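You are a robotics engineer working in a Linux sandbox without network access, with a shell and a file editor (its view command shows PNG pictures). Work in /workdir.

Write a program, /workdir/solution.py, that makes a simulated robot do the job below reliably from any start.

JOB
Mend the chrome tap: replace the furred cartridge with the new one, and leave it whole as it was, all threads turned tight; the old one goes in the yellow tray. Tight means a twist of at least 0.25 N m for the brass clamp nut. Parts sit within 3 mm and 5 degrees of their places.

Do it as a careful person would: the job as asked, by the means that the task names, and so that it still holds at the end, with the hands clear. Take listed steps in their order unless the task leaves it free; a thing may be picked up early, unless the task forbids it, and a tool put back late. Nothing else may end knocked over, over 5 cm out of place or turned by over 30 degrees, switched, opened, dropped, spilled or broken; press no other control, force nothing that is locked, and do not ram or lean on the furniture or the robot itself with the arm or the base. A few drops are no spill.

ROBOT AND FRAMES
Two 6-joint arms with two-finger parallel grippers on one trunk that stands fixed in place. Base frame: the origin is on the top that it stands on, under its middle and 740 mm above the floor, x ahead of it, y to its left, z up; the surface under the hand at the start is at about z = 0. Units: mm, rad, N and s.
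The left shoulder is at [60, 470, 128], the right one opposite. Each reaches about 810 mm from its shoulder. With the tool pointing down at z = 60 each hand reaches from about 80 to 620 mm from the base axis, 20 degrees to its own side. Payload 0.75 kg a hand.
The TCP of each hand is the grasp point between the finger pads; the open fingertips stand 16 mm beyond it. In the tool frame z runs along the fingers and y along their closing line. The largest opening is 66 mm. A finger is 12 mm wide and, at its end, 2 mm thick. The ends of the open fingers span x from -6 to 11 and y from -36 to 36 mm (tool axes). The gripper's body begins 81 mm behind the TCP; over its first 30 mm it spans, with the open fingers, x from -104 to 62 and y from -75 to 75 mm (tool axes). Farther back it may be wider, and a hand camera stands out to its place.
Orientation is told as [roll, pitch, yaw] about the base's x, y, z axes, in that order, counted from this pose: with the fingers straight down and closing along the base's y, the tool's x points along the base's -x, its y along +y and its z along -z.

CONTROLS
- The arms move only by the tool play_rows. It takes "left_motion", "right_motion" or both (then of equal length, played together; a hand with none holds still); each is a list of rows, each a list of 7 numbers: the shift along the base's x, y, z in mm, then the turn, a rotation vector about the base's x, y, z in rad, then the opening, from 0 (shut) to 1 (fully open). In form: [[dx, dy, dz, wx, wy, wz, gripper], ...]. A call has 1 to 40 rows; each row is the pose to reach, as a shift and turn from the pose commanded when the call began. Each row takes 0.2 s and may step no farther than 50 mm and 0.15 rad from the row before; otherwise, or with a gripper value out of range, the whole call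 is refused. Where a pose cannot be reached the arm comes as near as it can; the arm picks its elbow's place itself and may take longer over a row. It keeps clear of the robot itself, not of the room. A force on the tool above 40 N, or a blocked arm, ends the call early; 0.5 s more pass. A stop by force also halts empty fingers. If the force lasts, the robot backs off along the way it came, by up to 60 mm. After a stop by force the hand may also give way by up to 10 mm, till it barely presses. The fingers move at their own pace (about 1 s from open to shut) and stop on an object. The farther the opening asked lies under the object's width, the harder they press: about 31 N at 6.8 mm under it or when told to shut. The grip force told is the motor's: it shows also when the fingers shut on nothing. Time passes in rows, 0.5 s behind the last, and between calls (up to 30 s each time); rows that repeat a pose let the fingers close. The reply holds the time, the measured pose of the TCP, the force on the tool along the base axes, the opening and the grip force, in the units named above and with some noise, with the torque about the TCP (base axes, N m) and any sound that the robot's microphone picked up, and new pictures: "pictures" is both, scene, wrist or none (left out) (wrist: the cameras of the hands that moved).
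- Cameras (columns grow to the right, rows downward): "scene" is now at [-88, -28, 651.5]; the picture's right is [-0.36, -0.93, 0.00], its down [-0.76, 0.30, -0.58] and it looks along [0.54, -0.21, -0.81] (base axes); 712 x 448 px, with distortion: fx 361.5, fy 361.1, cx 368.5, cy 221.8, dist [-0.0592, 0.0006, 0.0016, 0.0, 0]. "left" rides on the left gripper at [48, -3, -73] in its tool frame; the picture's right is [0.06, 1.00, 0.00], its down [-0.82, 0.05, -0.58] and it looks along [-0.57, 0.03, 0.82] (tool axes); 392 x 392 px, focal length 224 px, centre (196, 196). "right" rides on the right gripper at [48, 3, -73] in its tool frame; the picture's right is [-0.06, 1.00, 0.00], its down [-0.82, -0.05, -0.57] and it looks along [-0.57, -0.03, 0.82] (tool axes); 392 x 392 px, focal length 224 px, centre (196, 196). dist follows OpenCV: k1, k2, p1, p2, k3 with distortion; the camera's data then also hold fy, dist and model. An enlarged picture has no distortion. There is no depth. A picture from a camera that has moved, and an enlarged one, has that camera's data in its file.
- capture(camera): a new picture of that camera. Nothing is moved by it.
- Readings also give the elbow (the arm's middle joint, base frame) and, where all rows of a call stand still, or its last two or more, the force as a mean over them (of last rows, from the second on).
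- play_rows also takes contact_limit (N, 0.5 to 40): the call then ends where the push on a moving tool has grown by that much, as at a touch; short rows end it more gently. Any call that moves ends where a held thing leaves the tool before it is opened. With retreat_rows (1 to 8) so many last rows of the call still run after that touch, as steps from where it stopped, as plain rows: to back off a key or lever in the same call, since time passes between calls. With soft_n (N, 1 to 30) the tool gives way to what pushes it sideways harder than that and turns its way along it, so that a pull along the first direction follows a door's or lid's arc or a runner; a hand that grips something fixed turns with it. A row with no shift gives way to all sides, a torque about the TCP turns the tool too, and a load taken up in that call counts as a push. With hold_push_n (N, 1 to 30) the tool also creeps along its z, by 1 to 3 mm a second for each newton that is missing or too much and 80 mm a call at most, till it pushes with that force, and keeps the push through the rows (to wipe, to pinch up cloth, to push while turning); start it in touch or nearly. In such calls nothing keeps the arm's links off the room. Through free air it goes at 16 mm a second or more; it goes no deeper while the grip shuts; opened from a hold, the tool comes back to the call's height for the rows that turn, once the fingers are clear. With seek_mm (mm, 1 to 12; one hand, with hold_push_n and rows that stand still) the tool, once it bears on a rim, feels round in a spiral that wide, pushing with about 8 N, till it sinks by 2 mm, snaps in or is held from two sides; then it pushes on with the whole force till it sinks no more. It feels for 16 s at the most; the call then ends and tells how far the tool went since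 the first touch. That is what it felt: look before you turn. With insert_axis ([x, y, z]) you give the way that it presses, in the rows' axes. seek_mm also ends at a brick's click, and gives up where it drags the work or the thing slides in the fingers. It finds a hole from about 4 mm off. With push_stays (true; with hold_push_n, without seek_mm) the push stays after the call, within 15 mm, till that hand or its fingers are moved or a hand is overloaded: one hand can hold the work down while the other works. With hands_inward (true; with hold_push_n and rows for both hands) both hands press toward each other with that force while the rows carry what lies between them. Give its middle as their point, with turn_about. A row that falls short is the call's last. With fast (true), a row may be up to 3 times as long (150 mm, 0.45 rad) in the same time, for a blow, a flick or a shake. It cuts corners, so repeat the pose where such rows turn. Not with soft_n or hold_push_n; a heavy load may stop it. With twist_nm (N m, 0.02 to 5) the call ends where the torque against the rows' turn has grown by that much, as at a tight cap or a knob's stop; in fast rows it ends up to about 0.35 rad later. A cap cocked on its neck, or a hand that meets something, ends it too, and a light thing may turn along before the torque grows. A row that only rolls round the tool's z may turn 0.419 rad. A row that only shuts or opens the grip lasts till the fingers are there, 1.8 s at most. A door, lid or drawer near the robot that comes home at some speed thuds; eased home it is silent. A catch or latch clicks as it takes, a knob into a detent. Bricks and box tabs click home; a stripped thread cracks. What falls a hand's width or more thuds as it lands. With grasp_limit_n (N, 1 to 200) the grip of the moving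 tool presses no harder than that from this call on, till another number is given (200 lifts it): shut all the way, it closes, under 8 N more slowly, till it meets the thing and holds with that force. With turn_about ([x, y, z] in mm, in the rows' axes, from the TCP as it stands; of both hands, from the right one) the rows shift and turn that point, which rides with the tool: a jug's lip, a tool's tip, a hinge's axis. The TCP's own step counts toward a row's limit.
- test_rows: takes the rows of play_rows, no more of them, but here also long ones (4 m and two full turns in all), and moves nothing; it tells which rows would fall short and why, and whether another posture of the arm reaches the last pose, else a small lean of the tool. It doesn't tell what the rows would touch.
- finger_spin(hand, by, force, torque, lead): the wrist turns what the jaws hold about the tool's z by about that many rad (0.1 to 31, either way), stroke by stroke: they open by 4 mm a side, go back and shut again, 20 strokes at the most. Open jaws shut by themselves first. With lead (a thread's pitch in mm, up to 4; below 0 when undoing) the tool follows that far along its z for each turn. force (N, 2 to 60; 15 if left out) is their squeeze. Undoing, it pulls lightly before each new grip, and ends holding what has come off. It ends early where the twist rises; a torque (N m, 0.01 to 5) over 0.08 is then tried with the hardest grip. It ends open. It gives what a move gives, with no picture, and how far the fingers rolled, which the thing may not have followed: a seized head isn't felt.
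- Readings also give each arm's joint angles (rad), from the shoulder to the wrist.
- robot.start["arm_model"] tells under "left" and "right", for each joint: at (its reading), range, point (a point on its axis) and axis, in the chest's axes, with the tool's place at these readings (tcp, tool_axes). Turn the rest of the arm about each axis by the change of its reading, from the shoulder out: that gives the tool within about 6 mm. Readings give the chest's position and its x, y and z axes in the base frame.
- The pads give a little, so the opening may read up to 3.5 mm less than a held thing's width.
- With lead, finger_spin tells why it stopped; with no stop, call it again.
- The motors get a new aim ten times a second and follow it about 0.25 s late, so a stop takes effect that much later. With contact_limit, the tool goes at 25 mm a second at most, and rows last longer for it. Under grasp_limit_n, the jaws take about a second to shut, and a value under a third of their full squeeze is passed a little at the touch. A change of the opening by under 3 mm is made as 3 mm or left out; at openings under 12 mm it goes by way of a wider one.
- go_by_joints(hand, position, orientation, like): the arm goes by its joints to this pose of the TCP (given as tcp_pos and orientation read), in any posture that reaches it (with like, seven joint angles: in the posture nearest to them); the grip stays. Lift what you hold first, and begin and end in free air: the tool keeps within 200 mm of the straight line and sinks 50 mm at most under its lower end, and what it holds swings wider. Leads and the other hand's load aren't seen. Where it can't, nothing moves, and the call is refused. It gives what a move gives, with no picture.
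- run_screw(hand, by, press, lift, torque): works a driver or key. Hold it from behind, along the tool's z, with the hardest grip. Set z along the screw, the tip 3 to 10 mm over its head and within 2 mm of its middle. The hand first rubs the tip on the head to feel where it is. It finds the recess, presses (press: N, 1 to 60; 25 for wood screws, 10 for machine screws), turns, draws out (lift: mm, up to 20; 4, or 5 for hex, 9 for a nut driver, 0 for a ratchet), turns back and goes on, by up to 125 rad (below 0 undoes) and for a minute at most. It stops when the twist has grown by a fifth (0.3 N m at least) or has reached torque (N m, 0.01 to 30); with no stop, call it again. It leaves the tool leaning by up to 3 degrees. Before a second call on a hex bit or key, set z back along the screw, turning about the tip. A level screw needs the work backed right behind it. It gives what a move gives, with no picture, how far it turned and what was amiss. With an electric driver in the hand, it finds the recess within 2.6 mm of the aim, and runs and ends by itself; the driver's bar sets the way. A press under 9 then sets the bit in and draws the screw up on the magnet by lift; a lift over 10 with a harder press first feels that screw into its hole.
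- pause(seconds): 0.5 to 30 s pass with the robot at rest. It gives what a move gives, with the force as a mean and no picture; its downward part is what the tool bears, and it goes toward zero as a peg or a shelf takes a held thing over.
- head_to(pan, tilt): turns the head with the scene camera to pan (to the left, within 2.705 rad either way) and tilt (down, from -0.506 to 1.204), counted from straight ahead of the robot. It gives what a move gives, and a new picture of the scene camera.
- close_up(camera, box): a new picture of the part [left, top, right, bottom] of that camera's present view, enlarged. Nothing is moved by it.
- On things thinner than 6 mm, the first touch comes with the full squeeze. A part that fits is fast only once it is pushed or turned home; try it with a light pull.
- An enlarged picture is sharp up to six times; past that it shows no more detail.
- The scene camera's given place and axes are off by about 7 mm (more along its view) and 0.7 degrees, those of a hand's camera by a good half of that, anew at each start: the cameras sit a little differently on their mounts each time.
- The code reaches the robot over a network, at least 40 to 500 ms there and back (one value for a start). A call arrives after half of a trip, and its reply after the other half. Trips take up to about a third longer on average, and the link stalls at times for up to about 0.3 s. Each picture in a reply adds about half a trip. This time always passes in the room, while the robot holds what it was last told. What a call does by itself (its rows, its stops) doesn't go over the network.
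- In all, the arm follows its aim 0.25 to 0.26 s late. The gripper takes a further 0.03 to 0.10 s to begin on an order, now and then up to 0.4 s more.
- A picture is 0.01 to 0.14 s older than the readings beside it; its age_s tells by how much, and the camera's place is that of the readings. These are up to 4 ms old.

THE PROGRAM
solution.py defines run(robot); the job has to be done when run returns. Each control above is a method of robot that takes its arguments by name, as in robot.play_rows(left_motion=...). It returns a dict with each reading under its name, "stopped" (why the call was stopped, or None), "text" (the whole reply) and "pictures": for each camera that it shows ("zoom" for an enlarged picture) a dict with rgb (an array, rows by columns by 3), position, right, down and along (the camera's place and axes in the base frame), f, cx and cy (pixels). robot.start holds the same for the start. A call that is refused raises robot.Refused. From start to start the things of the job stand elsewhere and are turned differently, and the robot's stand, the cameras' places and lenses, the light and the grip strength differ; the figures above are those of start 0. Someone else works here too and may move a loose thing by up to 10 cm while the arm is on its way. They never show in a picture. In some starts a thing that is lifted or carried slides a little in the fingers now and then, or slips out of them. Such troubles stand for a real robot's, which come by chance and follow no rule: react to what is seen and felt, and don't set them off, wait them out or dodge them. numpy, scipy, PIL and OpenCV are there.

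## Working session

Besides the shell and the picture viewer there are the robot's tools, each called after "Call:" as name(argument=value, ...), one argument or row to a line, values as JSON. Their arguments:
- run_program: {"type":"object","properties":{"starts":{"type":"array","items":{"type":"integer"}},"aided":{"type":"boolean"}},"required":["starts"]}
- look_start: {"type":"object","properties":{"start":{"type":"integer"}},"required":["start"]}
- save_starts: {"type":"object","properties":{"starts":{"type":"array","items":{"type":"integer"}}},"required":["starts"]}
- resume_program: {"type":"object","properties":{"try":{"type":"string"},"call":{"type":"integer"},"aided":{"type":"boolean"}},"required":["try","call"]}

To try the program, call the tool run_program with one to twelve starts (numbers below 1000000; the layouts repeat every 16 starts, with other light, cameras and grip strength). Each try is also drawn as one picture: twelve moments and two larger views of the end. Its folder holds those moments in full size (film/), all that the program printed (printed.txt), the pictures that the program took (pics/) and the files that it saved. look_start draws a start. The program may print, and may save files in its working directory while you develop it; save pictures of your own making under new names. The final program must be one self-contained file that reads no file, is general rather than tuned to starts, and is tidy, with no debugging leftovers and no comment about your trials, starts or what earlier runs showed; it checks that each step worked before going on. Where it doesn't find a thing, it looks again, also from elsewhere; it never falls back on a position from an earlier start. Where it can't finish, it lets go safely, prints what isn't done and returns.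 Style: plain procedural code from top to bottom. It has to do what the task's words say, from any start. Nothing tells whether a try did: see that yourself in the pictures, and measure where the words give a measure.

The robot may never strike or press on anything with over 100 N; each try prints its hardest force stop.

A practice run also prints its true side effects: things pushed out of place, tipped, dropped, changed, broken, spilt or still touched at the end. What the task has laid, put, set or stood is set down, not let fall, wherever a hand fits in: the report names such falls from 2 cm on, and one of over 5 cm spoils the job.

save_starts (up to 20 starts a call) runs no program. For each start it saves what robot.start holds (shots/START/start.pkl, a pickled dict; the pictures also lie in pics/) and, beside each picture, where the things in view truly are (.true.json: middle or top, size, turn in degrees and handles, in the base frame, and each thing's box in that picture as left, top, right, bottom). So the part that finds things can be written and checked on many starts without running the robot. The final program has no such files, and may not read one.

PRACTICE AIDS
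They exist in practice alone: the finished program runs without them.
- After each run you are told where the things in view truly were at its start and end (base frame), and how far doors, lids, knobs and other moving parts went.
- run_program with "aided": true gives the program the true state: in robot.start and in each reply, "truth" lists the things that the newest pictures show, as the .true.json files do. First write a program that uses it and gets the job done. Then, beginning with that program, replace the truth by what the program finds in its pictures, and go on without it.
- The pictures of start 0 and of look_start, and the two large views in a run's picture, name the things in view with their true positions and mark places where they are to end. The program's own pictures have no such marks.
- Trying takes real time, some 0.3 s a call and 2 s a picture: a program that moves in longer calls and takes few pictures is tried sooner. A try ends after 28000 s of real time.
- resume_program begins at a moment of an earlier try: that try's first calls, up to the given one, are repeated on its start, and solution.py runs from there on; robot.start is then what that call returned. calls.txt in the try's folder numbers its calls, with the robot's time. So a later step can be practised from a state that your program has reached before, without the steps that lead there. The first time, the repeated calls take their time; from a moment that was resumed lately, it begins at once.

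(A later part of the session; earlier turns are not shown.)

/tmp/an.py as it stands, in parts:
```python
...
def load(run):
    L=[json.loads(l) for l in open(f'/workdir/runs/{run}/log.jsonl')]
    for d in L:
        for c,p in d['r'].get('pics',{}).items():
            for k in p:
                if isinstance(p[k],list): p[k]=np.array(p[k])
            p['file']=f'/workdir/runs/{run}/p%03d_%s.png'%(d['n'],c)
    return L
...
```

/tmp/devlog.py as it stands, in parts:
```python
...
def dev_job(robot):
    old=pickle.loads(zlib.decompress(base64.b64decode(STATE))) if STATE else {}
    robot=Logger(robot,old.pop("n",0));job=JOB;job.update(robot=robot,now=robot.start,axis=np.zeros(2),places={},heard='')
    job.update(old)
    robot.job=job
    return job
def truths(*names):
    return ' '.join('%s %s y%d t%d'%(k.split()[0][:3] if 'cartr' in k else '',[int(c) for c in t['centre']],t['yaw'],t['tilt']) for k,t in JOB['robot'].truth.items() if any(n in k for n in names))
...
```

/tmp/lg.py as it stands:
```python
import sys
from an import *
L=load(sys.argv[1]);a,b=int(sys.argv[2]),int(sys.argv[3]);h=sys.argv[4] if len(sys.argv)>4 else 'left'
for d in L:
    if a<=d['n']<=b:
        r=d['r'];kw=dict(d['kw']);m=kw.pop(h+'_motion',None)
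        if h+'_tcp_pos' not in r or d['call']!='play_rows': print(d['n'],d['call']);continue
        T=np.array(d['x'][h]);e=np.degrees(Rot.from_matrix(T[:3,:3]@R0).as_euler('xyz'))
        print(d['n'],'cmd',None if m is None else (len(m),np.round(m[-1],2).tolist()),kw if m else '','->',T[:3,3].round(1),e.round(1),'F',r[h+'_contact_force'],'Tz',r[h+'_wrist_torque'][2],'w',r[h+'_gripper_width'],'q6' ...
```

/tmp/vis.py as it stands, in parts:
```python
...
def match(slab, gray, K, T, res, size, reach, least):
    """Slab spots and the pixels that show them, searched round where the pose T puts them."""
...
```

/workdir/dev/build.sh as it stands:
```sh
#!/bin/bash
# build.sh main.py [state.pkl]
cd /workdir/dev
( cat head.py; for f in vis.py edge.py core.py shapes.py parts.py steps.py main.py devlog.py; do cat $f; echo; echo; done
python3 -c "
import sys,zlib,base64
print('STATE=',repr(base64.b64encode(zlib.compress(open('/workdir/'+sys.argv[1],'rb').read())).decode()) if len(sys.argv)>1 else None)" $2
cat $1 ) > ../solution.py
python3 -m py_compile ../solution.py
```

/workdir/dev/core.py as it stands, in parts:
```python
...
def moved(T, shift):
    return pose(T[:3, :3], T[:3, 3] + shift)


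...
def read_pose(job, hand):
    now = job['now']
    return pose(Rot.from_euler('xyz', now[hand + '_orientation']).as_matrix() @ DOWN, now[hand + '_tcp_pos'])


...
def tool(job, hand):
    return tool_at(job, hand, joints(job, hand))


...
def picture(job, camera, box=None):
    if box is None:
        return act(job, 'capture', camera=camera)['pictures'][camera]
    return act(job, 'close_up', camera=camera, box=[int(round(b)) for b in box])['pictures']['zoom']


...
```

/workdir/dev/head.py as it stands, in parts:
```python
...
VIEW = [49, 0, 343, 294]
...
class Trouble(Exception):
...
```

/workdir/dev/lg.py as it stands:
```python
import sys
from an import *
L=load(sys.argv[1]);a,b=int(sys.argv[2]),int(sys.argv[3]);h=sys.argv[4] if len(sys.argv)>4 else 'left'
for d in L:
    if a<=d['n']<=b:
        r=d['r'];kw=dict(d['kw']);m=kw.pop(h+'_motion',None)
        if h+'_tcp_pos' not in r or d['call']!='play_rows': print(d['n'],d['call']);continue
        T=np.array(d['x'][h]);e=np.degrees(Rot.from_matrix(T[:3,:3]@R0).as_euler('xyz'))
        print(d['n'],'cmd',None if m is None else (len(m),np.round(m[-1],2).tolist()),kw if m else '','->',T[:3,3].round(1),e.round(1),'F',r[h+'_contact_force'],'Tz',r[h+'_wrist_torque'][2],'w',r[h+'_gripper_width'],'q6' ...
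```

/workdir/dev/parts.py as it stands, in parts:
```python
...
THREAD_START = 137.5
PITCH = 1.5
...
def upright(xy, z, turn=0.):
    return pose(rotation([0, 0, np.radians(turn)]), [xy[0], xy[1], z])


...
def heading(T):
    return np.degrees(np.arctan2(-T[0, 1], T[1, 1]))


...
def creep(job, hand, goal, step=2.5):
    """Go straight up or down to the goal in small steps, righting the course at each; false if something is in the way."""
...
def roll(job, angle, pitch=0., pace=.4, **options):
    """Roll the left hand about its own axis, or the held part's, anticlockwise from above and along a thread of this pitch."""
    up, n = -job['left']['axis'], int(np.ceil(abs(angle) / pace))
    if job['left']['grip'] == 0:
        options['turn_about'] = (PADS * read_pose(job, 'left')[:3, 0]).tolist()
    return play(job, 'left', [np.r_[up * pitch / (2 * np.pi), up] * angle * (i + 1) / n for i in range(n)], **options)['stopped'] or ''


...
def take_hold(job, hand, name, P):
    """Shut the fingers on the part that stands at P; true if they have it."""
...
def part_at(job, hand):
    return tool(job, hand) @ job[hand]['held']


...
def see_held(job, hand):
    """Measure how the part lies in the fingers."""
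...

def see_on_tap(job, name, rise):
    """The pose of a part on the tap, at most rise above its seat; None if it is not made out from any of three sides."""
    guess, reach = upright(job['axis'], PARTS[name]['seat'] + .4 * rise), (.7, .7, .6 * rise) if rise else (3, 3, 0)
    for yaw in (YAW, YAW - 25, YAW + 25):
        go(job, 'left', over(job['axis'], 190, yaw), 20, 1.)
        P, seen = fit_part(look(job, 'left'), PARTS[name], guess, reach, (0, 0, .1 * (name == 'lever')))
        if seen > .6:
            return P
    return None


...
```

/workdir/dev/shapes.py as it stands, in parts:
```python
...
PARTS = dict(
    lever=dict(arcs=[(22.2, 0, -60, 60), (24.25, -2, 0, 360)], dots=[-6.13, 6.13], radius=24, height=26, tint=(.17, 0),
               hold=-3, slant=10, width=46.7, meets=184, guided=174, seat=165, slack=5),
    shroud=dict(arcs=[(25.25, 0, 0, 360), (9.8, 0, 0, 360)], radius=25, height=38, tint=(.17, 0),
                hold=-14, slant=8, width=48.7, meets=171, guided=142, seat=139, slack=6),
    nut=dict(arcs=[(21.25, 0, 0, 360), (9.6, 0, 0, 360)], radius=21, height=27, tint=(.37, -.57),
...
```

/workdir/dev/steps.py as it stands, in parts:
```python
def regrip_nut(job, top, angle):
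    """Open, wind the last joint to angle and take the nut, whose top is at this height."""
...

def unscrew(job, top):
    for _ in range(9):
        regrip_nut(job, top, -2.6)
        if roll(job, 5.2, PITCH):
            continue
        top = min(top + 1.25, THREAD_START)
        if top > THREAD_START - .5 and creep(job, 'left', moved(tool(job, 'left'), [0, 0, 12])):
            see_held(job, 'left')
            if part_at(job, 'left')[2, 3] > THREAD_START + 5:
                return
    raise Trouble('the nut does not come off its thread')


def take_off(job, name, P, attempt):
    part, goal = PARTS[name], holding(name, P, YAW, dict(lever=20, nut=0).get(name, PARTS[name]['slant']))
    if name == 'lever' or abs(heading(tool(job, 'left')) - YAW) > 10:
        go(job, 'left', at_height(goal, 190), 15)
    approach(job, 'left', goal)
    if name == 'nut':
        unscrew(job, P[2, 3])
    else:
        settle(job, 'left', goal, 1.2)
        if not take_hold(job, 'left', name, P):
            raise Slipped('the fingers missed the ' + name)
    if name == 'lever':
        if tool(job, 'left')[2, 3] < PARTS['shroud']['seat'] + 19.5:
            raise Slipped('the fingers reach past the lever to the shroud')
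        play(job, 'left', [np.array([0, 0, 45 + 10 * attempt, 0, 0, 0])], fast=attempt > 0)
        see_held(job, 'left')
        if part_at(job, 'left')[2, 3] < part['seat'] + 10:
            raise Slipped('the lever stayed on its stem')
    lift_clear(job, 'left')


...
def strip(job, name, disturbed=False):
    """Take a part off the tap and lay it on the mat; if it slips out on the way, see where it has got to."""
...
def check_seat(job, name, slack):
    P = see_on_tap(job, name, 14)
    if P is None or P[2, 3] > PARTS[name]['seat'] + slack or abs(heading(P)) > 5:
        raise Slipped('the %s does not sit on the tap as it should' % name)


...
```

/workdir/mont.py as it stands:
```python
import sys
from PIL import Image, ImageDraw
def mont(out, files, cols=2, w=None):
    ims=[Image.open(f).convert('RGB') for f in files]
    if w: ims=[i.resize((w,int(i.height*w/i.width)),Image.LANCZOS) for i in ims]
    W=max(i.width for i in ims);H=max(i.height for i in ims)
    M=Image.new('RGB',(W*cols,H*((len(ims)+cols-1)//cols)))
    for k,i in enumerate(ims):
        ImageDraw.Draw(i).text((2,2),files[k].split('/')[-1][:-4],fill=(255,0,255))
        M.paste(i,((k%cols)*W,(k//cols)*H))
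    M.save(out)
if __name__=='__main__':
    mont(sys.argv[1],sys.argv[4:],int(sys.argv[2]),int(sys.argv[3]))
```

```bash
cd /workdir/dev; awk '$1>=128 && $1<=260' ../runs/046_start143/dev.txt | cut -c1-190; echo ......;  awk '$1>=455 && $1<=500' ../runs/046_start143/dev.txt | cut -c1-190
```

```text
137 grip nut p [ -3.5   2.  128.1] o [  0.    0.  155.9] F [10.0, -12.8, 0.1] Tz 0.02 w 40.9 q6 -2.58
138 roll 5.20 p [ -0.    6.3 129.9] o [-0.   0.  93.1] F [-1.6, 1.6, -4.6] Tz -0.08 w 39.9 q6 2.60
144 grip nut p [ -2.9   1.3 129.4] o [  0.    0.1 156.1] F [-11.0, 14.9, -1.4] Tz -0.01 w 40.3 q6 -2.57
145 roll 5.20 p [  0.    3.2 130.1] o [-0.1  0.  93.2] F [2.6, -4.2, 8.1] Tz -0.05 w 40.1 q6 2.60
151 grip nut p [ -2.5   0.9 127.7] o [ -0.2   0.  155.1] F [-5.7, 5.5, 0.0] Tz 0.01 w 40.3 q6 -2.59
152 roll 5.20 p [  0.    2.4 128.8] o [-0.2  0.1 92.2] F [11.3, -14.5, 8.1] Tz -0.07 w 40.1 q6 2.59
160 grip nut p [ -4.1   1.7 130. ] o [ -0.2  -0.4 155.5] F [-1.6, 2.8, -1.3] Tz -0.01 w 40.5 q6 -2.58
161 roll 5.20 p [  0.1   3.9 131.3] o [ 0.  -0.1 93.1] F [6.4, -7.9, 0.8] Tz 0.0 w 40.5 q6 2.60
167   creep True 6 calls, miss [ 0.4 -0.3 -6.7] Fz -5.8
169   fit nut (10, 2, 10) [  0.4  -0.1 156.4] lean [-0.  1.] yaw 93 seen 0.95 | T  [389, 41, 143] y13 t1
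169   held [ 4.2  0.  -5.9] yaw 93.3
170   creep True 1 calls, miss [-0.4  0.5 -3.9] Fz -6.4
171 !! stopped in row 2 (left hand): the held thing left the tool; the commanded pose is now the measured one
174 !! SLIPPED the nut slipped out of the fingers
180   fit nut (0.7, 0.7, 8.4) [  1.3  -0.3 135.7] lean [-0.  0.] yaw -0 seen 0.90 | T  [389, 41, 124] y18 t0
194 grip nut p [ -2.6   1.6 132.5] o [  0.3   0.2 155.9] F [2.5, -3.5, 1.7] Tz 0.01 w 40.1 q6 -2.58
195 !! stopped in row 9 (left hand): the force on the tool passed its limit at 42 N (the readings are from after the 
195 roll 5.20 p [ 14.5 -17.  147.4] o [ -0.8  -5.3 -44.8] F [-0.3, -2.2, -8.7] Tz 0.05 w 0.0 q6 0.19
209 grip nut p [ -2.2   1.1 128.8] o [  0.    0.3 155.4] F [13.6, -17.4, 2.5] Tz -0.02 w 40.3 q6 -2.59
210 roll 5.20 p [  0.9   2.6 130.8] o [-1.   0.1 93. ] F [12.3, -15.9, 1.7] Tz -0.01 w 40.3 q6 2.60
216 grip nut p [ -2.5   1.7 131. ] o [ -0.1   0.1 155.1] F [-2.5, 3.9, 2.9] Tz -0.04 w 39.9 q6 -2.60
217 !! stopped in row 5 (left hand): the held thing left the tool; the commanded pose is now the measured one
217 roll 5.20 p [-25.4 -22.5 131.6] o [   0.9   -1.4 -129.7] F [-6.8, 8.6, -2.9] Tz 0.01 w 0.0 q6 -1.23
236 grip nut p [ -3.5   2.2 134.8] o [  0.    0.1 155.4] F [10.9, -13.0, 4.1] Tz -0.03 w 39.9 q6 -2.59
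237 roll 5.20 p [  1.5  10.7 135.1] o [ 0.7 -1.  89.7] F [6.0, -3.7, 7.7] Tz -0.63 w 39.9 q6 2.53
244   creep True 7 calls, miss [1.6 1.3 0.6] Fz -2.1
246   fit nut (10, 2, 10) [ -0.6  -0.5 149. ] lean [0.  0.1] yaw 89 seen 0.94 | T  [388, 39, 136] y-129 t1
246   held [11.6 -0.  -1.7] yaw 89.1
248   creep True 2 calls, miss [-0.1 -0.5 -1.3] Fz -5.8
254   fit nut (10, 2, 10) [ -1.7  -0.  197.4] lean [-1.7  1.9] yaw 89 seen 0.86 | T  [387, 39, 184] y-129 t3
254   held [11.8 -0.  -1.8] yaw 89.1
254 == set_down nut
256 roll -2.13 p [-31.2  49.8 235.1] o [ -0.6  -1.6 -32.6] F [-5.5, 7.6, -3.2] Tz 0.0 w 39.7 q6 0.41
......
455   fit ring (0.7, 0.7, 8.4) [  0.7   0.6 127.7] lean [ 0. -0.] yaw 0 seen 0.85 | T  [389, 41, 125] y42 t0
456 == refit nut
456 == find left nut
460   fit nut (30, 30, 0) [-49.7 149.8  36. ] lean [ 0. -0.] yaw -0 seen 0.98 | T  [338, 189, 23] y109 t0
460   tint 0.83
460   yaw -35
463   fit nut (10, 10, 0) [-49.7 149.8  36. ] lean [ 0. -0.] yaw 0 seen 1.00 | T  [338, 189, 23] y109 t0
463   tint 0.86
468 grip nut p [-47.1 147.6  30.2] o [ -0.1  -7.9 -35. ] F [2.9, -3.2, 5.6] Tz 0.06 w 40.7 q6 0.28
469 !! stopped in row 5 (left hand): the held thing left the tool; the commanded pose is now the measured one
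469 !! SLIPPED the nut slipped out of the fingers
475 == strip nut
475 == find left nut
479   fit nut (30, 30, 0) [-50.  152.8  36. ] lean [ 0. -0.] yaw 0 seen 1.00 | T  [338, 192, 23] y105 t0
479   tint 0.82
479 == find left nut
482   fit nut (30, 30, 0) [-50.  152.8  36. ] lean [ 0. -0.] yaw -0 seen 1.00 | T  [338, 192, 23] y105 t0
482   tint 0.82
482   yaw -35
485   fit nut (10, 10, 0) [-50.  152.7  36. ] lean [ 0. -0.] yaw -0 seen 1.00 | T  [338, 192, 23] y105 t0
485   tint 0.85
490 grip nut p [-46.9 151.9  29.1] o [ -0.   -7.6 -35.2] F [0.6, -1.4, 4.5] Tz 0.07 w 40.3 q6 0.27
493   fit nut (10, 2, 10) [-49.2 154.1  85.7] lean [ 0.4 -0.4] yaw -35 seen 0.98 | T  [339, 193, 72] y105 t0
493   held [ 2.4  0.2 -7. ] yaw -35.0
493 == put_on nut
497   fit nut (10, 2, 10) [-27.6  37.8 223.1] lean [ 0.4 -0.6] yaw -35 seen 1.00 | T  [361, 77, 209] y105 t0
497   held [ 2.4  0.1 -6.9] yaw -34.8
```

```bash
cd /workdir/dev; awk '$1>=325 && $1<=535' ../runs/046_start145/dev.txt | cut -c1-190
```

```text
332   fit stem (4, 4, 3) [  1.1   0.5 142.8] lean [ 0.5 -0.3] yaw -2 seen 0.82 | T new [390, 42, 118] y-93 t0 fur [253, -181, 26] y20 t90
332   stem yaw -2.1
333 == refit ring
333 == find left ring
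337   fit ring (30, 30, 0) [ 35.8 144.7  18. ] lean [-0.  0.] yaw 0 seen 1.00 | T  [424, 186, 14] y-79 t0
337   tint 0.74
337   yaw -35
340   fit ring (10, 10, 0) [ 35.3 145.   18. ] lean [ 0. -0.] yaw -0 seen 1.00 | T  [424, 186, 14] y-79 t0
340   tint 0.76
345 grip ring p [ 37.9 139.6  25.4] o [ -0.   -5.2 -35.2] F [4.5, -5.9, 8.8] Tz 0.04 w 29.9 q6 0.05
348   fit ring (10, 2, 10) [ 32.  144.4  66.3] lean [0. 0.] yaw -35 seen 0.98 | T  [420, 186, 62] y-80 t0
348   held [5.9 0.1 7.4] yaw -35.3
348 == put_on ring
352   fit ring (10, 2, 10) [-28.7  37.  208.3] lean [-0.3  0.8] yaw -35 seen 0.96 | T  [360, 78, 204] y-80 t0
352   held [5.7 0.1 7.8] yaw -35.1
356   fit ring (10, 2, 10) [  2.7  -0.9 175.6] lean [-0.5 -0.4] yaw -35 seen 0.95 | T  [391, 41, 172] y-79 t1
356   held [5.6 0.1 7.9] yaw -34.9
365   creep True 9 calls, miss [ 0.2 -0.3 -0.8] Fz 4.8
366 push 8  p [  4.8  -2.1 136.7] o [ -0.6  -5.6 -34.7] F [9.3, -12.9, 10.8] Tz 0.03 w 29.9 q6 0.30
368   fit ring (10, 2, 10) [  0.9   0.9 127.6] lean [ 1.5 -0.4] yaw -35 seen 0.81 | T  [389, 42, 125] y-79 t1
368   held [5.6 0.1 8.6] yaw -34.8
375   fit ring (0.7, 0.7, 8.4) [ -0.9   1.3 136.1] lean [-0.  0.] yaw -0 seen 0.81 | T  [389, 42, 125] y-80 t0
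375 !! SLIPPED the ring does not sit on the tap as it should
376 == strip ring
380   fit ring (0.7, 0.7, 8.4) [  0.3   0.8 130.9] lean [-0. -0.] yaw 0 seen 0.80 | T  [389, 42, 125] y-80 t0
384 grip ring p [  2.   -1.3 138.5] o [ -0.2  -5.  -34.6] F [3.3, -3.8, 1.3] Tz 0.0 w 30.0 q6 0.31
389   creep True 5 calls, miss [-0.5 -0.3 -5. ] Fz -6.2
393   fit ring (10, 2, 10) [  0.2  -0.7 176.3] lean [-0.8  1.2] yaw -35 seen 0.96 | T  [388, 41, 173] y-80 t0
393   held [2.5 0.2 9.7] yaw -34.6
393 == set_down ring
399   fit ring (10, 2, 10) [ 33.5 147.1  38.8] lean [ 0.6 -0.9] yaw -35 seen 0.99 | T  [421, 188, 35] y-80 t1
399   held [2.8 0.1 9. ] yaw -35.2
403   creep True 4 calls, miss [ 1.1 -0.3 -0.4] Fz 4.4
406 == find left ring
410   fit ring (30, 30, 0) [ 33.7 145.7  18. ] lean [-0.  0.] yaw 0 seen 1.00 | T  [422, 187, 14] y-80 t0
410   tint 0.74
410   yaw -35
413   fit ring (10, 10, 0) [ 33.3 145.6  18. ] lean [ 0. -0.] yaw -0 seen 1.00 | T  [422, 187, 14] y-80 t0
413   tint 0.75
418 grip ring p [ 36.3 141.7  25.1] o [  0.   -5.1 -35. ] F [-4.3, 2.3, 2.6] Tz -0.03 w 30.0 q6 0.05
421   fit ring (10, 2, 10) [ 32.3 146.3  64. ] lean [-0.1  0.2] yaw -35 seen 0.99 | T  [421, 187, 60] y-79 t0
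421   held [5.4 0.1 7.3] yaw -34.8
421 == put_on ring
425   fit ring (10, 2, 10) [-30.7  38.5 210.2] lean [-0.4 -0.4] yaw -35 seen 0.97 | T  [358, 80, 206] y-79 t1
425   held [5.2 0.1 8. ] yaw -35.1
429   fit ring (10, 2, 10) [  2.9  -1.3 175. ] lean [-0.2 -0.4] yaw -35 seen 0.98 | T  [391, 40, 171] y-79 t1
429   held [5.2 0.1 7.9] yaw -34.7
440   creep True 11 calls, miss [-0.2 -0.4  1.7] Fz 4.3
441 push 8  p [  4.8  -1.9 136.6] o [ -0.6  -5.9 -34.8] F [9.1, -11.5, 10.9] Tz 0.05 w 29.9 q6 0.30
443   fit ring (10, 2, 10) [  1.3   0.8 128. ] lean [1.3 0.1] yaw -35 seen 0.78 | T  [390, 42, 125] y-79 t1
443   held [5.2 0.1 8.3] yaw -35.0
450   fit ring (0.7, 0.7, 8.4) [ -0.8   1.4 136.6] lean [-0.  0.] yaw 0 seen 0.78 | T  [390, 42, 125] y-80 t0
450 !! SLIPPED the ring does not sit on the tap as it should
451 == strip ring
455   fit ring (0.7, 0.7, 8.4) [  1.    0.8 129. ] lean [ 0. -0.] yaw 0 seen 0.79 | T  [390, 42, 125] y-80 t0
462 grip ring p [  3.7  -0.6 137.6] o [ -0.   -5.  -35.1] F [0.7, -1.1, -0.5] Tz 0.0 w 30.1 q6 0.29
467   creep True 5 calls, miss [ 0.1 -0.4 -2.6] Fz -6.5
471   fit ring (10, 2, 10) [  2.1   0.9 178.6] lean [-0.4  0.2] yaw -35 seen 0.94 | T  [390, 42, 175] y-81 t0
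471   held [3.2 0.1 9.1] yaw -35.2
471 == set_down ring
477   fit ring (10, 2, 10) [ 36.5 145.9  38.3] lean [0.7 0. ] yaw -35 seen 0.95 | T  [425, 187, 34] y-81 t1
477   held [3.6 0.1 8.4] yaw -35.2
482   creep True 5 calls, miss [ 1.2 -0.   2.2] Fz 3.5
485 == find left ring
489   fit ring (30, 30, 0) [ 33.9 144.9  18. ] lean [-0.  0.] yaw -0 seen 1.00 | T  [422, 186, 14] y-81 t0
489   tint 0.74
489   yaw -35
492   fit ring (10, 10, 0) [ 33.8 144.9  18. ] lean [0. 0.] yaw 0 seen 1.00 | T  [422, 186, 14] y-81 t0
492   tint 0.76
497 grip ring p [ 36.9 143.1  25.4] o [ -0.1  -5.3 -34.9] F [5.4, -2.9, 10.2] Tz 0.01 w 30.1 q6 0.05
500   fit ring (10, 2, 10) [ 32.7 148.4  66.2] lean [ 0.1 -0. ] yaw -35 seen 0.99 | T  [421, 190, 62] y-81 t1
500   held [4.2 0.1 7.6] yaw -35.2
500 == put_on ring
504   fit ring (10, 2, 10) [-26.5  38.6 208.4] lean [0.3 0.6] yaw -35 seen 0.95 | T  [362, 80, 204] y-80 t0
504   held [4.1 0.1 7.8] yaw -34.7
508   fit ring (10, 2, 10) [  2.2  -0.9 175.4] lean [-0.6 -0.9] yaw -35 seen 0.98 | T  [390, 41, 172] y-81 t1
508   held [4.  0.1 8. ] yaw -35.0
518   creep True 10 calls, miss [-0.  -0.7  1.5] Fz 3.5
519 push 8  p [  4.1  -1.4 136.7] o [ -0.3  -5.8 -34.9] F [8.8, -12.3, 11.7] Tz 0.0 w 30.1 q6 0.30
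521   fit ring (10, 2, 10) [  1.6   0.6 128. ] lean [ 1.3 -0.3] yaw -35 seen 0.74 | T  [390, 42, 125] y-81 t1
521   held [4.1 0.1 8.4] yaw -35.0
528   fit ring (0.7, 0.7, 8.4) [  1.4   0.6 129.1] lean [ 0. -0.] yaw -0 seen 0.82 | T  [390, 42, 125] y-81 t0
529 == refit nut
529 == find left nut
533   fit nut (30, 30, 0) [-48.9 148.8  36. ] lean [ 0. -0.] yaw -0 seen 1.00 | T  [339, 189, 23] y-111 t0
533   tint 0.82
533   yaw -35
```

```bash
cd /workdir/dev; python3 lg.py 046_start143 160 240 | grep -vE "pause|close_up" | cut -c1-215 | awk '$1<=172 || ($1>=192 && $1<=197) || ($1>=208&&$1<=218) || $1>=235'; python3 - <<'E'
from an import *
L=load('046_start143')
for n in (171,195,217,469):
    print(n,[l for l in L[n]['r']['text'].split('\n') if not l.startswith(('left_','right_','chest','head'))], L[n]['r']['left_grasp_force'],L[n-1]['r']['left_grasp_force'])
E
```

```text
160 cmd (1, [0.0, 0.0, 0.0, 0.0, 0.0, 0.0, 0.0]) {} -> [ -4.1   1.7 130. ] [ -0.2  -0.4 155.5] F [-1.6, 2.8, -1.3] Tz -0.01 w 40.5 q6 -2.585 
161 cmd (13, [-0.0, 0.01, 1.24, -0.0, 0.06, 5.2, 0.0]) {'turn_about': [3.754986935076898, -1.3731997075747693, -0.11998200080998263]} -> [  0.1   3.9 131.3] [ 0.  -0.1 93.1] F [6.4, -7.9, 0.8] Tz 0.0 w 40.5 q6 2.602
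162 cmd (1, [0.02, -0.01, 2.5, -0.0, -0.0, 0.0, 0.0]) {} -> [ -0.1   4.1 131.5] [ 0.1 -0.2 93.5] F [1.6, 0.8, -4.8] Tz -0.02 w 40.5 q6 2.609 
163 cmd (1, [0.17, -0.17, 2.5, -0.0, -0.0, -0.0, 0.0]) {} -> [ -0.2   4.3 134.6] [ 0.1 -0.2 93.5] F [-2.8, 3.8, -5.3] Tz -0.03 w 40.5 q6 2.609 
164 cmd (1, [0.24, -0.3, 2.5, -0.0, -0.0, -0.0, 0.0]) {} -> [  0.2   3.6 139.1] [-0.1  0.1 93.3] F [0.2, -0.6, -3.5] Tz 0.02 w 40.5 q6 2.606 
165 cmd (1, [-0.09, 0.17, 2.52, 0.0, 0.0, -0.0, 0.0]) {} -> [  0.2   3.7 139.3] [-0.1  0.  93.3] F [-1.9, 2.3, -5.0] Tz 0.04 w 40.5 q6 2.606 
166 cmd (1, [-0.02, 0.11, 2.52, 0.0, 0.0, -0.0, 0.0]) {} -> [  0.    3.8 141.9] [-0.1  0.  93.3] F [-3.1, 3.3, -5.5] Tz 0.0 w 40.5 q6 2.606 
167 cmd (1, [0.07, 0.02, 2.52, 0.0, 0.0, -0.0, 0.0]) {} -> [ -0.3   4.2 150.1] [-0.2  0.1 93.1] F [-7.1, 9.5, -5.8] Tz 0.05 w 40.5 q6 2.601 
170 cmd (1, [0.04, -0.02, 5.02, -0.0, -0.0, 0.0, 0.0]) {} -> [  0.6   3.5 160. ] [-0.4  0.4 93.2] F [-11.3, 15.1, -6.4] Tz 0.02 w 40.5 q6 2.601 
171 cmd (2, [-0.06, 0.21, 9.85, 0.01, 0.0, 0.0, 0.0]) {} -> [  0.1   4.1 171.6] [-0.2  0.  93.2] F [11.3, -12.9, 7.9] Tz -0.02 w 6.7 q6 2.601 stopped in row 2 (left hand): the held thing left the tool; 
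172 cmd (2, [0.08, 0.04, 12.47, -0.02, -0.01, 0.0, 0.0]) {} -> [  0.4   3.6 178.3] [-0.4  0.4 93.2] F [-7.1, 9.2, -7.2] Tz 0.03 w 6.7 q6 2.601 
192 cmd (1, [2.22, -0.83, -1.32, -0.01, 0.0, 0.01, 1.0]) {} -> [ -4.1  -0.2 135.6] [  0.3   0.4 155.5] F [-4.4, 5.0, -4.3] Tz -0.03 w 65.9 q6 -2.585 
193 cmd (1, [1.02, 2.06, -6.58, 0.01, 0.01, 0.0, 1.0]) {} -> [ -2.4   0.4 135.4] [  0.4   0.5 155.8] F [3.0, -5.0, 2.5] Tz 0.01 w 65.9 q6 -2.585 
194 cmd (1, [0.0, 0.0, 0.0, 0.0, 0.0, 0.0, 0.0]) {} -> [ -2.6   1.6 132.5] [  0.3   0.2 155.9] F [2.5, -3.5, 1.7] Tz 0.01 w 40.1 q6 -2.583 
195 cmd (13, [0.01, 0.0, 1.24, 0.06, 0.01, 5.2, 0.0]) {'turn_about': [3.7599526335795277, -1.3622412526455734, -0.08399382613613526]} -> [ 14.5 -17.  147.4] [ -0.8  -5.3 -44.8] F [-0.3, -2.2, -8.7] Tz 0.05 w 0.0 q6 
196 cmd (4, [-0.91, 1.22, 19.96, -0.01, -0.01, 0.0, 0.0]) {} -> [ 13.3 -11.9 164.3] [ -0.8  -4.6 -44.5] F [-3.7, 4.5, -4.5] Tz 0.03 w 0.0 q6 0.194 
197 cmd (2, [1.41, -5.44, 13.82, -0.05, -0.04, -0.0, 0.0]) {} -> [ 17.9 -17.2 171. ] [ -1.1  -7.5 -44.4] F [15.8, -19.5, 6.4] Tz -0.04 w 0.0 q6 0.194 
208 cmd (1, [-8.61, 2.05, -0.6, -0.03, -0.03, -0.0, 1.0]) {} -> [ -2.1   0.4 128.6] [  0.1   0.1 155.2] F [13.6, -17.7, 3.1] Tz -0.03 w 65.9 q6 -2.594 
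209 cmd (1, [0.0, 0.0, 0.0, 0.0, 0.0, 0.0, 0.0]) {} -> [ -2.2   1.1 128.8] [  0.    0.3 155.4] F [13.6, -17.4, 2.5] Tz -0.02 w 40.3 q6 -2.592 
210 cmd (13, [-0.03, 0.03, 1.24, -0.11, 0.13, 5.2, 0.0]) {'turn_about': [3.7464272043196916, -1.3998784404945712, -0.06799672471399491]} -> [  0.9   2.6 130.8] [-1.   0.1 93. ] F [12.3, -15.9, 1.7] Tz -0.01 w 40.3 q
211 cmd (1, [0.0, 0.0, 0.0, 0.0, 0.0, 0.0, 1.0]) {} -> [  0.7   2.6 130.4] [-0.9  0.2 93.3] F [10.9, -14.3, 1.7] Tz -0.02 w 65.9 q6 2.604 
212 cmd (1, [-0.45, 1.43, 5.84, 0.01, 0.02, -0.0, 1.0]) {} -> [ -1.6   3.4 141.4] [-0.3  0.  93.2] F [-5.2, 6.7, -4.3] Tz 0.01 w 65.9 q6 2.604 
213 cmd (7, [0.0, -0.0, -0.0, 0.0, -0.05, -2.6, 1.0]) {} -> [ -1.5   2.5 135.6] [ -0.8  -0.7 -55.6] F [11.8, -15.2, 1.8] Tz 0.0 w 65.9 q6 0.002 
214 cmd (7, [0.0, -0.0, -0.0, 0.0, -0.05, -2.6, 1.0]) {} -> [ -0.5   4.8 148.4] [  0.9   0.1 155.7] F [-1.9, 2.6, 0.4] Tz 0.02 w 65.9 q6 -2.597 
215 cmd (1, [-2.81, -2.43, -19.11, 0.02, -0.0, 0.0, 1.0]) {} -> [ -2.4   1.5 133.7] [  0.3   0.3 155. ] F [1.2, -1.0, 3.2] Tz -0.02 w 65.9 q6 -2.597 
216 cmd (1, [0.0, 0.0, 0.0, 0.0, 0.0, 0.0, 0.0]) {} -> [ -2.5   1.7 131. ] [ -0.1   0.1 155.1] F [-2.5, 3.9, 2.9] Tz -0.04 w 39.9 q6 -2.597 
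217 cmd (13, [-0.0, -0.0, 1.24, -0.01, -0.01, 5.2, 0.0]) {'turn_about': [3.7390967943017417, -1.4184851779322374, -0.08399382613613528]} -> [-25.4 -22.5 131.6] [   0.9   -1.4 -129.7] F [-6.8, 8.6, -2.9] Tz 0.01 w 0.
218 cmd (3, [0.33, -0.39, 19.5, -0.0, -0.0, 0.0, 0.0]) {} -> [-24.8 -22.9 153.8] [   1.2   -1.6 -129.9] F [-10.8, 15.1, -5.5] Tz 0.05 w 0.0 q6 -1.232 
235 cmd (1, [-1.74, -3.89, 2.24, -0.01, -0.0, 0.0, 1.0]) {} -> [ -3.7   2.4 132.6] [ -0.3  -0.  155.1] F [-2.0, 1.2, -4.8] Tz -0.02 w 65.9 q6 -2.594 
236 cmd (1, [0.0, 0.0, 0.0, 0.0, 0.0, 0.0, 0.0]) {} -> [ -3.5   2.2 134.8] [  0.    0.1 155.4] F [10.9, -13.0, 4.1] Tz -0.03 w 39.9 q6 -2.592 
237 cmd (13, [-0.0, 0.01, 1.24, -0.02, 0.06, 5.2, 0.0]) {'turn_about': [3.74614245202711, -1.3997720408306968, -0.08399382613613529]} -> [  1.5  10.7 135.1] [ 0.7 -1.  89.7] F [6.0, -3.7, 7.7] Tz -0.63 w 39.9 q6 2.5
238 cmd (1, [0.02, -0.01, 2.5, -0.0, -0.0, 0.0, 0.0]) {} -> [  1.4  10.6 135.2] [ 0.8 -1.  90.3] F [-7.2, 12.4, -6.6] Tz -0.55 w 39.9 q6 2.539 
239 cmd (1, [0.07, 0.07, 2.5, -0.0, -0.0, -0.0, 0.0]) {} -> [  0.9  10.1 136.2] [ 0.7 -0.9 93.3] F [-8.2, 11.9, -6.9] Tz -0.09 w 39.7 q6 2.594 
240 cmd (1, [0.41, 0.43, 2.51, -0.0, 0.0, -0.02, 0.0]) {} -> [  1.7   8.3 139.7] [ 0.4 -0.4 92.4] F [-1.6, 1.7, -3.7] Tz 0.02 w 39.7 q6 2.578 
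171 ['clock: 283.3', "left joints allow a turn about the tool's z of: [5.585, -0.349]", 'stopped in row 2 (left hand): the held thing left the tool; the commanded pose is now the measured one'] 32.0 31.3
195 ['clock: 318.4', "left joints allow a turn about the tool's z of: [3.142, -2.793]", 'stops so far: 1, the hardest at 42 N', 'stopped in row 9 (left hand): the force on the tool passed its limit at 42 N (the readings are from after the stop); the commanded pose is now the measured one'] 24.9 32.0
217 ['clock: 356.3', "left joints allow a turn about the tool's z of: [1.745, -4.189]", 'stops so far: 1, the hardest at 42 N', 'stopped in row 5 (left hand): the held thing left the tool; the commanded pose is now the measured one'] 25.0 31.7
469 ['clock: 729.5', "left joints allow a turn about the tool's z of: [3.316, -2.793]", 'stops so far: 1, the hardest at 42 N', 'stopped in row 5 (left hand): the held thing left the tool; the commanded pose is now the measured one'] 15.8 32.2
```

```bash
cd /workdir/runs/046_start143; ls p1[67]*.png p18*.png p24*.png p49*.png; python3 /workdir/mont.py /tmp/m.png 4 400 p169_zoom.png p173_zoom.png p180_zoom.png p246_zoom.png
```

```text
p169_zoom.png
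p180_zoom.png
p246_zoom.png
p493_zoom.png
p497_zoom.pngTraceback (most recent call last):
  File "/workdir/mont.py", line 13, in <module>
    mont(sys.argv[1],sys.argv[4:],int(sys.argv[2]),int(sys.argv[3]))
    ~~~~^^^^^^^^^^^^^^^^^^^^^^^^^^^^^^^^^^^^^^^^^^^^^^^^^^^^^^^^^^^^
  File "/workdir/mont.py", line 4, in mont
    ims=[Image.open(f).convert('RGB') for f in files]
         ~~~~~~~~~~^^^
    fp = builtins.open(filename, "rb")
FileNotFoundError: [Errno 2] No such file or directory: 'p173_zoom.png'
```

```bash
cd /workdir/runs/046_start143; python3 /workdir/mont.py /tmp/m.png 4 400 p169_zoom.png p180_zoom.png p246_zoom.png p493_zoom.png; ls *.pkl | tr '\n' ' '; cd ../../dev; cat > e20.py <<'E'
def run(robot):
    job=dev_job(robot)
    job['left']['grip']=0.;job['left']['axis']=read_pose(job,'left')[:3,2]
    for k in range(8):
        roll(job,.65,PITCH*1.0)
        picture(job,'left',VIEW)
        r=job['now'];T=tool(job,'left')
        print(k,T[:3,3].round(1),round(heading(T)),r['left_gripper_width'],r['left_contact_force'],r['left_wrist_torque'],truths('nut'),r['stopped'])
        if r['left_gripper_width']<30: break
E
./build.sh e20.py runs/046_start143/state_254.pkl; grep -E "^19[345] " ../runs/046_start143/calls.txt
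```

```text
state_107.pkl state_121.pkl state_254.pkl state_270.pkl state_288.pkl state_301.pkl state_333.pkl state_347.pkl state_362.pkl state_386.pkl state_414.pkl state_429.pkl state_456.pkl state_475.pkl state_479.pkl state_493.pkl state_525.pkl state_571.pkl state_58.pkl state_585.pkl state_621.pkl state_633.pkl state_647.pkl state_670.pkl state_681.pkl state_74.pkl state_87.pkl 193 313.8 s play_rows
194 315.8 s play_rows
195 318.4 s play_rows
```

Call:
resume_program(
  try="046_start143",
  call=194,
  aided=true,
)

```text
start 143: the program ran to its end; ended at 332 s after 14 calls; force stops 0; side effects: tp nut is still touched; picture: runs/047_start143/film.png
truly, at the start (base frame, mm): new cartridge middle [367.0, -124.0, 49.0], turned -20.0 degrees; chrome shroud middle [390.0, 40.0, 120.0], turned -90.0 degrees; chrome tap lever middle [357.0, 40.0, 152.0], turned -90.0 degrees; yellow tray top [250.0, -175.0, 13.0], turned -90.0 degrees; mixer tap body middle [344.0, 40.0, 62.0], turned -90.0 degrees; yellow tray middle [250.0, -175.0, 24.0], turned -90.0 degrees; plumbing job board middle [350.0, 40.0, 14.0], turned -90.0 degrees; tap leaflet middle [623.0, 23.0, 133.0], turned -90.0 degrees
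truly, at the end (base frame, mm): new cartridge middle [367.0, -124.0, 49.0], turned -20.0 degrees; red thrust ring middle [388.0, 40.0, 125.0], turned 91.0 degrees; brass clamp nut middle [388.0, 40.0, 125.0], turned 127.0 degrees; chrome shroud middle [388.0, 275.0, 28.0], turned -90.0 degrees; chrome tap lever middle [260.0, 274.0, 22.0], turned -88.0 degrees; furred cartridge middle [388.0, 41.0, 119.0], turned -91.0 degrees; yellow tray top [250.0, -175.0, 13.0], turned -90.0 degrees; mixer tap body middle [342.0, 42.0, 62.0], turned -90.0 degrees; plumbing job board middle [350.0, 40.0, 14.0], turned -90.0 degrees; tap leaflet middle [623.0, 23.0, 133.0], turned -90.0 degrees; yellow tray middle [250.0, -175.0, 24.0], turned -90.0 degrees
0 [ -6.    0.6 133.6] -172 40.1 [-11.9, 17.7, -0.9] [-0.37, -0.2, -0.76]  [389, 41, 124] y20 t0 None
1 [-13.3 -12.5 134.3] -133 35.3 [-6.7, 3.7, 0.8] [-0.28, -0.09, -0.13]  [389, 42, 125] y20 t2 None
2 [ -4.7 -15.1 138.1] -97 34.0 [-1.3, -1.0, -6.1] [-0.22, -0.17, -0.36]  [387, 45, 129] y55 t2 None
3 [  7.6 -11.9 139.9] -57 34.0 [5.8, -9.0, -6.0] [-0.18, -0.15, -0.14]  [386, 46, 131] y94 t3 None
4 [ 16.   -0.8 138.9] -17 34.0 [11.9, -11.4, 0.3] [-0.2, -0.31, 0.09]  [385, 45, 130] y134 t4 None
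5 [ 15.7   8.1 137.1] 19 33.8 [13.4, -11.1, 7.2] [-0.19, -0.26, 0.01]  [385, 41, 128] y170 t2 None
6 [ 23.   23.6 132.6] 58 0.0 [5.3, -5.9, 2.9] [0.16, 0.14, 0.03]  [388, 40, 125] y127 t5 stopped in row 2 (left hand): the held thing left the tool; the commanded pose is now the measured one
```

View /tmp/m.png

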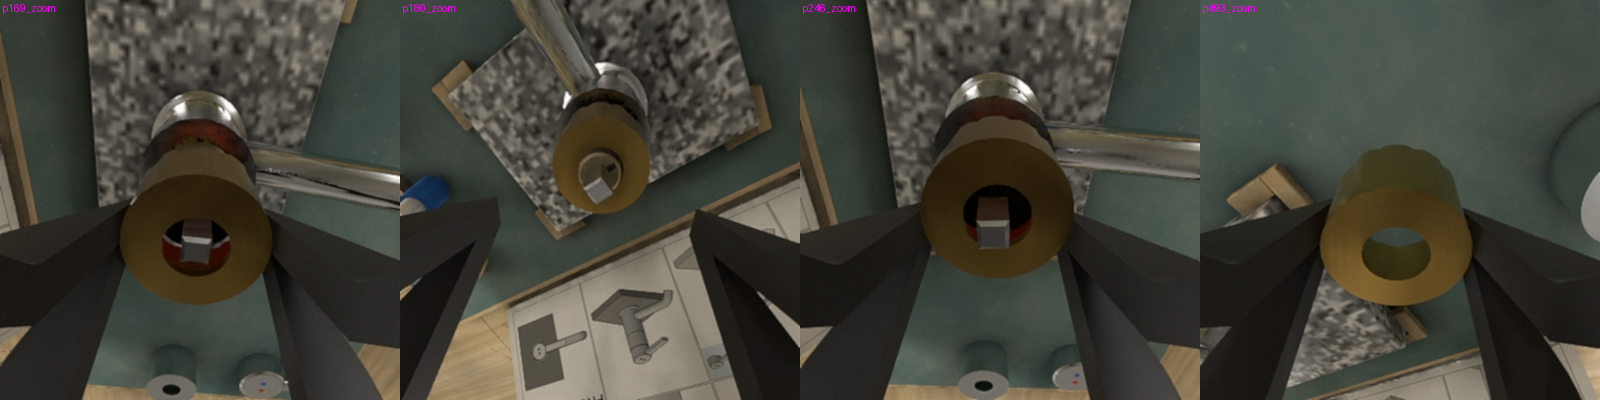

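```bash
cd /workdir/dev; python3 - <<'E'
def sub(f,a,b,n=1):
    s=open(f).read(); assert s.count(a)>=1,(f,a); 
    if n==1: assert s.count(a)==1,(f,a,s.count(a))
    open(f,'w').write(s.replace(a,b))
s=open('steps.py').read()
a=s.index('def unscrew');b=s.index('def take_off(')
s=s[:a]+'''def nut_lifts(job):
    if not creep(job, 'left', moved(tool(job, 'left'), [0, 0, 12])):
        return False
    see_held(job, 'left')
    return part_at(job, 'left')[2, 3] > THREAD_START + 5


def unscrew(job, top):
    """Turn the nut up its thread and lift it off; one that only rests on the thread's start lifts, but does not turn."""
    raised = top > PARTS['nut']['seat'] + 1
    for stroke in range(9):
        regrip_nut(job, top, -2.6)
        if (raised or stroke > 3) and nut_lifts(job):
            return
        if not roll(job, 5.2, PITCH):
            top = min(top + 1.25, THREAD_START)
            if top > THREAD_START - .5 and nut_lifts(job):
                return
    raise Trouble('the nut does not come off its thread')


'''+s[b:]
open('steps.py','w').write(s)
sub('steps.py','''    P = see_on_tap(job, name, 14)
    if P is None or P[2, 3] > PARTS[name]['seat'] + slack or abs(heading(P)) > 5:''','''    P = see_on_tap(job, name, slack + 2, slack)
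    if P is None or abs(heading(P)) > 5:''')
sub('parts.py','''def see_on_tap(job, name, rise):
    """The pose of a part on the tap, at most rise above its seat; None if it is not made out from any of three sides."""
    guess, reach = upright(job['axis'], PARTS[name]['seat'] + .4 * rise), (.7, .7, .6 * rise) if rise else (3, 3, 0)''','''def see_on_tap(job, name, rise, most=np.inf):
    """The pose of a part on the tap, sought up to rise above its seat; None if none of three sides shows it below most."""
    seat = PARTS[name]['seat']
    guess, reach = upright(job['axis'], seat + .4 * rise), (.7, .7, .6 * rise) if rise else (3, 3, 0)''')
sub('parts.py',"        if seen > .6:\n            return P","        if seen > .6 and P[2, 3] < seat + most:\n            return P")
E
cat > e20.py <<'E'
def run(robot):
    job=dev_job(robot)
    job['left']['grip']=0.;job['left']['axis']=read_pose(job,'left')[:3,2]
    take_hold(job,'left','nut',upright(job['axis'],135.7))
    print(nut_lifts(job),part_at(job,'left')[:3,3],truths('nut'))
E
./build.sh e20.py runs/046_start143/state_254.pkl
```

```text
(no output)
```

Call:
resume_program(
  try="046_start143",
  call=194,
  aided=true,
)

```text
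start 143: the program ran to its end; ended at 325 s after 8 calls; force stops 0; side effects: tp nut is still touched; picture: runs/048_start143/film.png
truly, at the start (base frame, mm): new cartridge middle [367.0, -124.0, 49.0], turned -20.0 degrees; chrome shroud middle [390.0, 40.0, 120.0], turned -90.0 degrees; chrome tap lever middle [357.0, 40.0, 152.0], turned -90.0 degrees; yellow tray top [250.0, -175.0, 13.0], turned -90.0 degrees; mixer tap body middle [344.0, 40.0, 62.0], turned -90.0 degrees; yellow tray middle [250.0, -175.0, 24.0], turned -90.0 degrees; plumbing job board middle [350.0, 40.0, 14.0], turned -90.0 degrees; tap leaflet middle [623.0, 23.0, 133.0], turned -90.0 degrees
truly, at the end (base frame, mm): new cartridge middle [367.0, -124.0, 49.0], turned -20.0 degrees; red thrust ring middle [389.0, 41.0, 125.0], turned -55.0 degrees; brass clamp nut middle [389.0, 41.0, 137.0], turned 18.0 degrees; chrome shroud middle [388.0, 275.0, 28.0], turned -90.0 degrees; chrome tap lever middle [260.0, 274.0, 22.0], turned -88.0 degrees; furred cartridge middle [389.0, 41.0, 118.0], turned -87.0 degrees; yellow tray top [250.0, -175.0, 13.0], turned -90.0 degrees; mixer tap body middle [343.0, 41.0, 62.0], turned -90.0 degrees; plumbing job board middle [350.0, 40.0, 14.0], turned -90.0 degrees; tap leaflet middle [623.0, 23.0, 133.0], turned -90.0 degrees; yellow tray middle [250.0, -175.0, 24.0], turned -90.0 degrees
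True [  0.626  -0.179 150.77 ]  [389, 41, 137] y18 t0
```

```bash
cd /workdir/dev; python3 - <<'E'
import glob,re,numpy as np,collections
ev=collections.defaultdict(list);cnt=collections.Counter()
for f in sorted(glob.glob('../runs/0[34][0569]_start1*/dev.txt')):
    last=None;name=None
    L=open(f).read().split('\n')
    for i,l in enumerate(L):
        m=re.match(r'(\d+) grip (\w+)',l)
        if m: name=m[2];last=None
        if re.match(r'\d+ push|\d+   creep False',l): last=None
        m=re.match(r'(\d+)   held \[(.*)\]',l)
        if m:
            h=np.array(m[2].split(),float);cnt[name]+=1
            if last is not None and np.linalg.norm(h-last)>2.2: ev[name].append((f[8:20],m[1],(h-last).round(1).tolist()))
            last=h
for k in cnt: print(k,cnt[k],len(ev[k]),ev[k][:7])
E
grep -h "left the tool" ../runs/0[34][0569]_start1*/dev.txt -A3 | grep SLIPPED | cut -d' ' -f2- | sort | uniq -c
```

```text
lever 333 5 [('039_start115', '79', [-0.1, 0.2, -6.8]), ('039_start121', '79', [-1.3, 0.2, 2.1]), ('040_start129', '71', [-1.4, 0.1, 2.4]), ('046_start142', '74', [-1.8, 0.4, 3.1]), ('046_start145', '73', [-1.1, 0.2, 1.9])]
shroud 284 0 []
nut 331 3 [('035_start103', '184', [-0.8, -0.1, 5.1]), ('035_start106', '186', [0.7, 0.0, 3.2]), ('046_start135', '395', [1.5, 0.0, 3.3])]
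ring 304 5 [('040_start126', '344', [-0.4, 0.0, 5.5]), ('040_start132', '362', [-0.2, 0.0, 5.2]), ('040_start133', '357', [0.0, 0.1, 2.6]), ('040_start133', '379', [-2.0, 0.2, 1.8]), ('046_start134', '226', [0.3, 0.1, 2.3])]
cartridge 302 3 [('039_start119', '257', [0.1, 0.0, -2.9]), ('046_start136', '317', [-0.3, -0.1, 3.5]), ('046_start137', '261', [2.1, 0.0, 1.3])]
None 2 0 []
      2 !! SLIPPED the lever slipped out of the fingers
      3 !! SLIPPED the nut slipped out of the fingers
```

```bash
cd /workdir/dev; python3 - <<'E'
import glob,re,numpy as np,collections
v=collections.defaultdict(list)
for f in sorted(glob.glob('../runs/0[34][0569]_start1*/dev.txt')):
    prev=None
    for l in open(f):
        m=re.match(r'(\d+)   fit tray \((\d+).*seen ([\d.]+)',l)
        if m:
            k=(f,m[1],m[2]); v[m[2]].append((k,float(m[3])))
        m=re.match(r'\d+ calibration (\w+) ([\d.]+) (\d+)',l)
        if m: v[m[1]].append((l,float(m[2])))
        m=re.match(r'\d+ fingers .* ([\d.]+)$',l.strip())
        if m: v['fingers'].append((l,float(m[1])))
for k in v:
    d=collections.defaultdict(list)
    for i,(a,b) in enumerate(v[k]): d[a if k in('35','20') else i].append(b)
    best=[max(x) for x in d.values()];second=[min(x) for x in d.values() if len(x)>1]
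    print(k,len(best),np.percentile(best,[0,2,10,50,90,100]).round(2),np.round(np.percentile(second,[0,50,100]),2) if second else '')
E
```

```text
fingers 96 [0.89 0.9  0.92 0.96 0.99 1.  ] 
left 48 [0.29 0.3  0.34 0.42 0.58 0.73] 
right 48 [0.22 0.23 0.27 0.33 0.44 0.55] 
35 96 [0.66 0.68 0.72 0.83 0.95 0.98] [0.42 0.69 0.91]
20 47 [0.4  0.44 0.47 0.51 0.54 0.59] 
```

```bash
cd /workdir/dev; for f in ../runs/04[06]_start1*/dev.txt; do grep -E "spots tray|fit tray \(35" $f | head -3 | cut -c1-100 | awk -v f=${f:8:12} '{print f,$0}'; done | awk '{c[$1]++; l[$1]=l[$1] "\n" $0} END{for(k in c) if(l[k] ~ /\], \[/) print l[k]}' | head -40
```

```text
046_start140 230   spots tray [[-146.0, -230.0]]
046_start140 230   fit tray (35, 35, 0) [-138.7 -215.    39. ] lean [0. 0.] yaw -0 seen 0.90 | T  [150, -175, 24]
046_start140 269   spots tray [[-144.0, -192.0], [-184.0, -258.0]]

040_start130 229   spots tray [[-152.0, -224.0]]
040_start130 229   fit tray (35, 35, 0) [-144.1 -210.3   39. ] lean [0. 0.] yaw -1 seen 0.90 | T  [250, -175, 24]
040_start130 270   spots tray [[-152.0, -192.0], [-188.0, -260.0]]

046_start141 226   spots tray [[-152.0, -228.0]]
046_start141 226   fit tray (35, 35, 0) [-145.5 -216.9   39. ] lean [-0.  0.] yaw 0 seen 0.95 | T  [250, -175, 24
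046_start141 267   spots tray [[-152.0, -194.0], [-200.0, -254.0]]

040_start131 237   spots tray [[-150.0, -230.0], [-68.0, 126.0]]
040_start131 237   fit tray (35, 35, 0) [-143.4 -218.6   39. ] lean [-0.  0.] yaw 1 seen 0.71 | T  [250, -175, 24
040_start131 237   fit tray (35, 35, 0) [-34.2 120.6  39. ] lean [0. 0.] yaw 71 seen 0.43 | T  [250, -175, 24] y-

040_start132 226   spots tray [[-152.0, -230.0]]
040_start132 226   fit tray (35, 35, 0) [-145.  -215.7   39. ] lean [-0. -0.] yaw 1 seen 0.78 | T  [250, -175, 24
040_start132 266   spots tray [[-152.0, -194.0], [-192.0, -260.0]]

046_start143 303   spots tray [[-150.0, -228.0]]
046_start143 303   fit tray (35, 35, 0) [-142.9 -217.2   39. ] lean [0. 0.] yaw 1 seen 0.67 | T  [250, -175, 24] 
046_start143 347   spots tray [[-150.0, -194.0], [-198.0, -254.0]]

046_start134 235   spots tray [[-158.0, -232.0]]
046_start134 235   fit tray (35, 35, 0) [-147.2 -217.5   39. ] lean [-0.  0.] yaw 0 seen 0.95 | T  [250, -175, 24
046_start134 274   spots tray [[-156.0, -192.0], [-204.0, -252.0], [62.0, -16.0]]

040_start133 226   spots tray [[-144.0, -198.0]]
040_start133 226   fit tray (35, 35, 0) [-140.7 -208.2   39. ] lean [-0.  0.] yaw -0 seen 0.93 | T  [150, -225, 2
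040_start133 264   spots tray [[-144.0, -188.0], [-192.0, -248.0]]

040_start124 226   spots tray [[-140.0, -222.0]]
040_start124 226   fit tray (35, 35, 0) [-136.1 -209.2   39. ] lean [ 0. -0.] yaw 0 seen 0.83 | T  [150, -175, 24
040_start124 265   spots tray [[-140.0, -190.0], [-186.0, -252.0]]

040_start115 229   spots tray [[-154.0, -228.0]]
040_start115 229   fit tray (35, 35, 0) [-143.9 -216.1   39. ] lean [0. 0.] yaw -1 seen 0.68 | T  [250, -175, 24]
040_start115 268   spots tray [[-152.0, -192.0], [-200.0, -252.0]]
```

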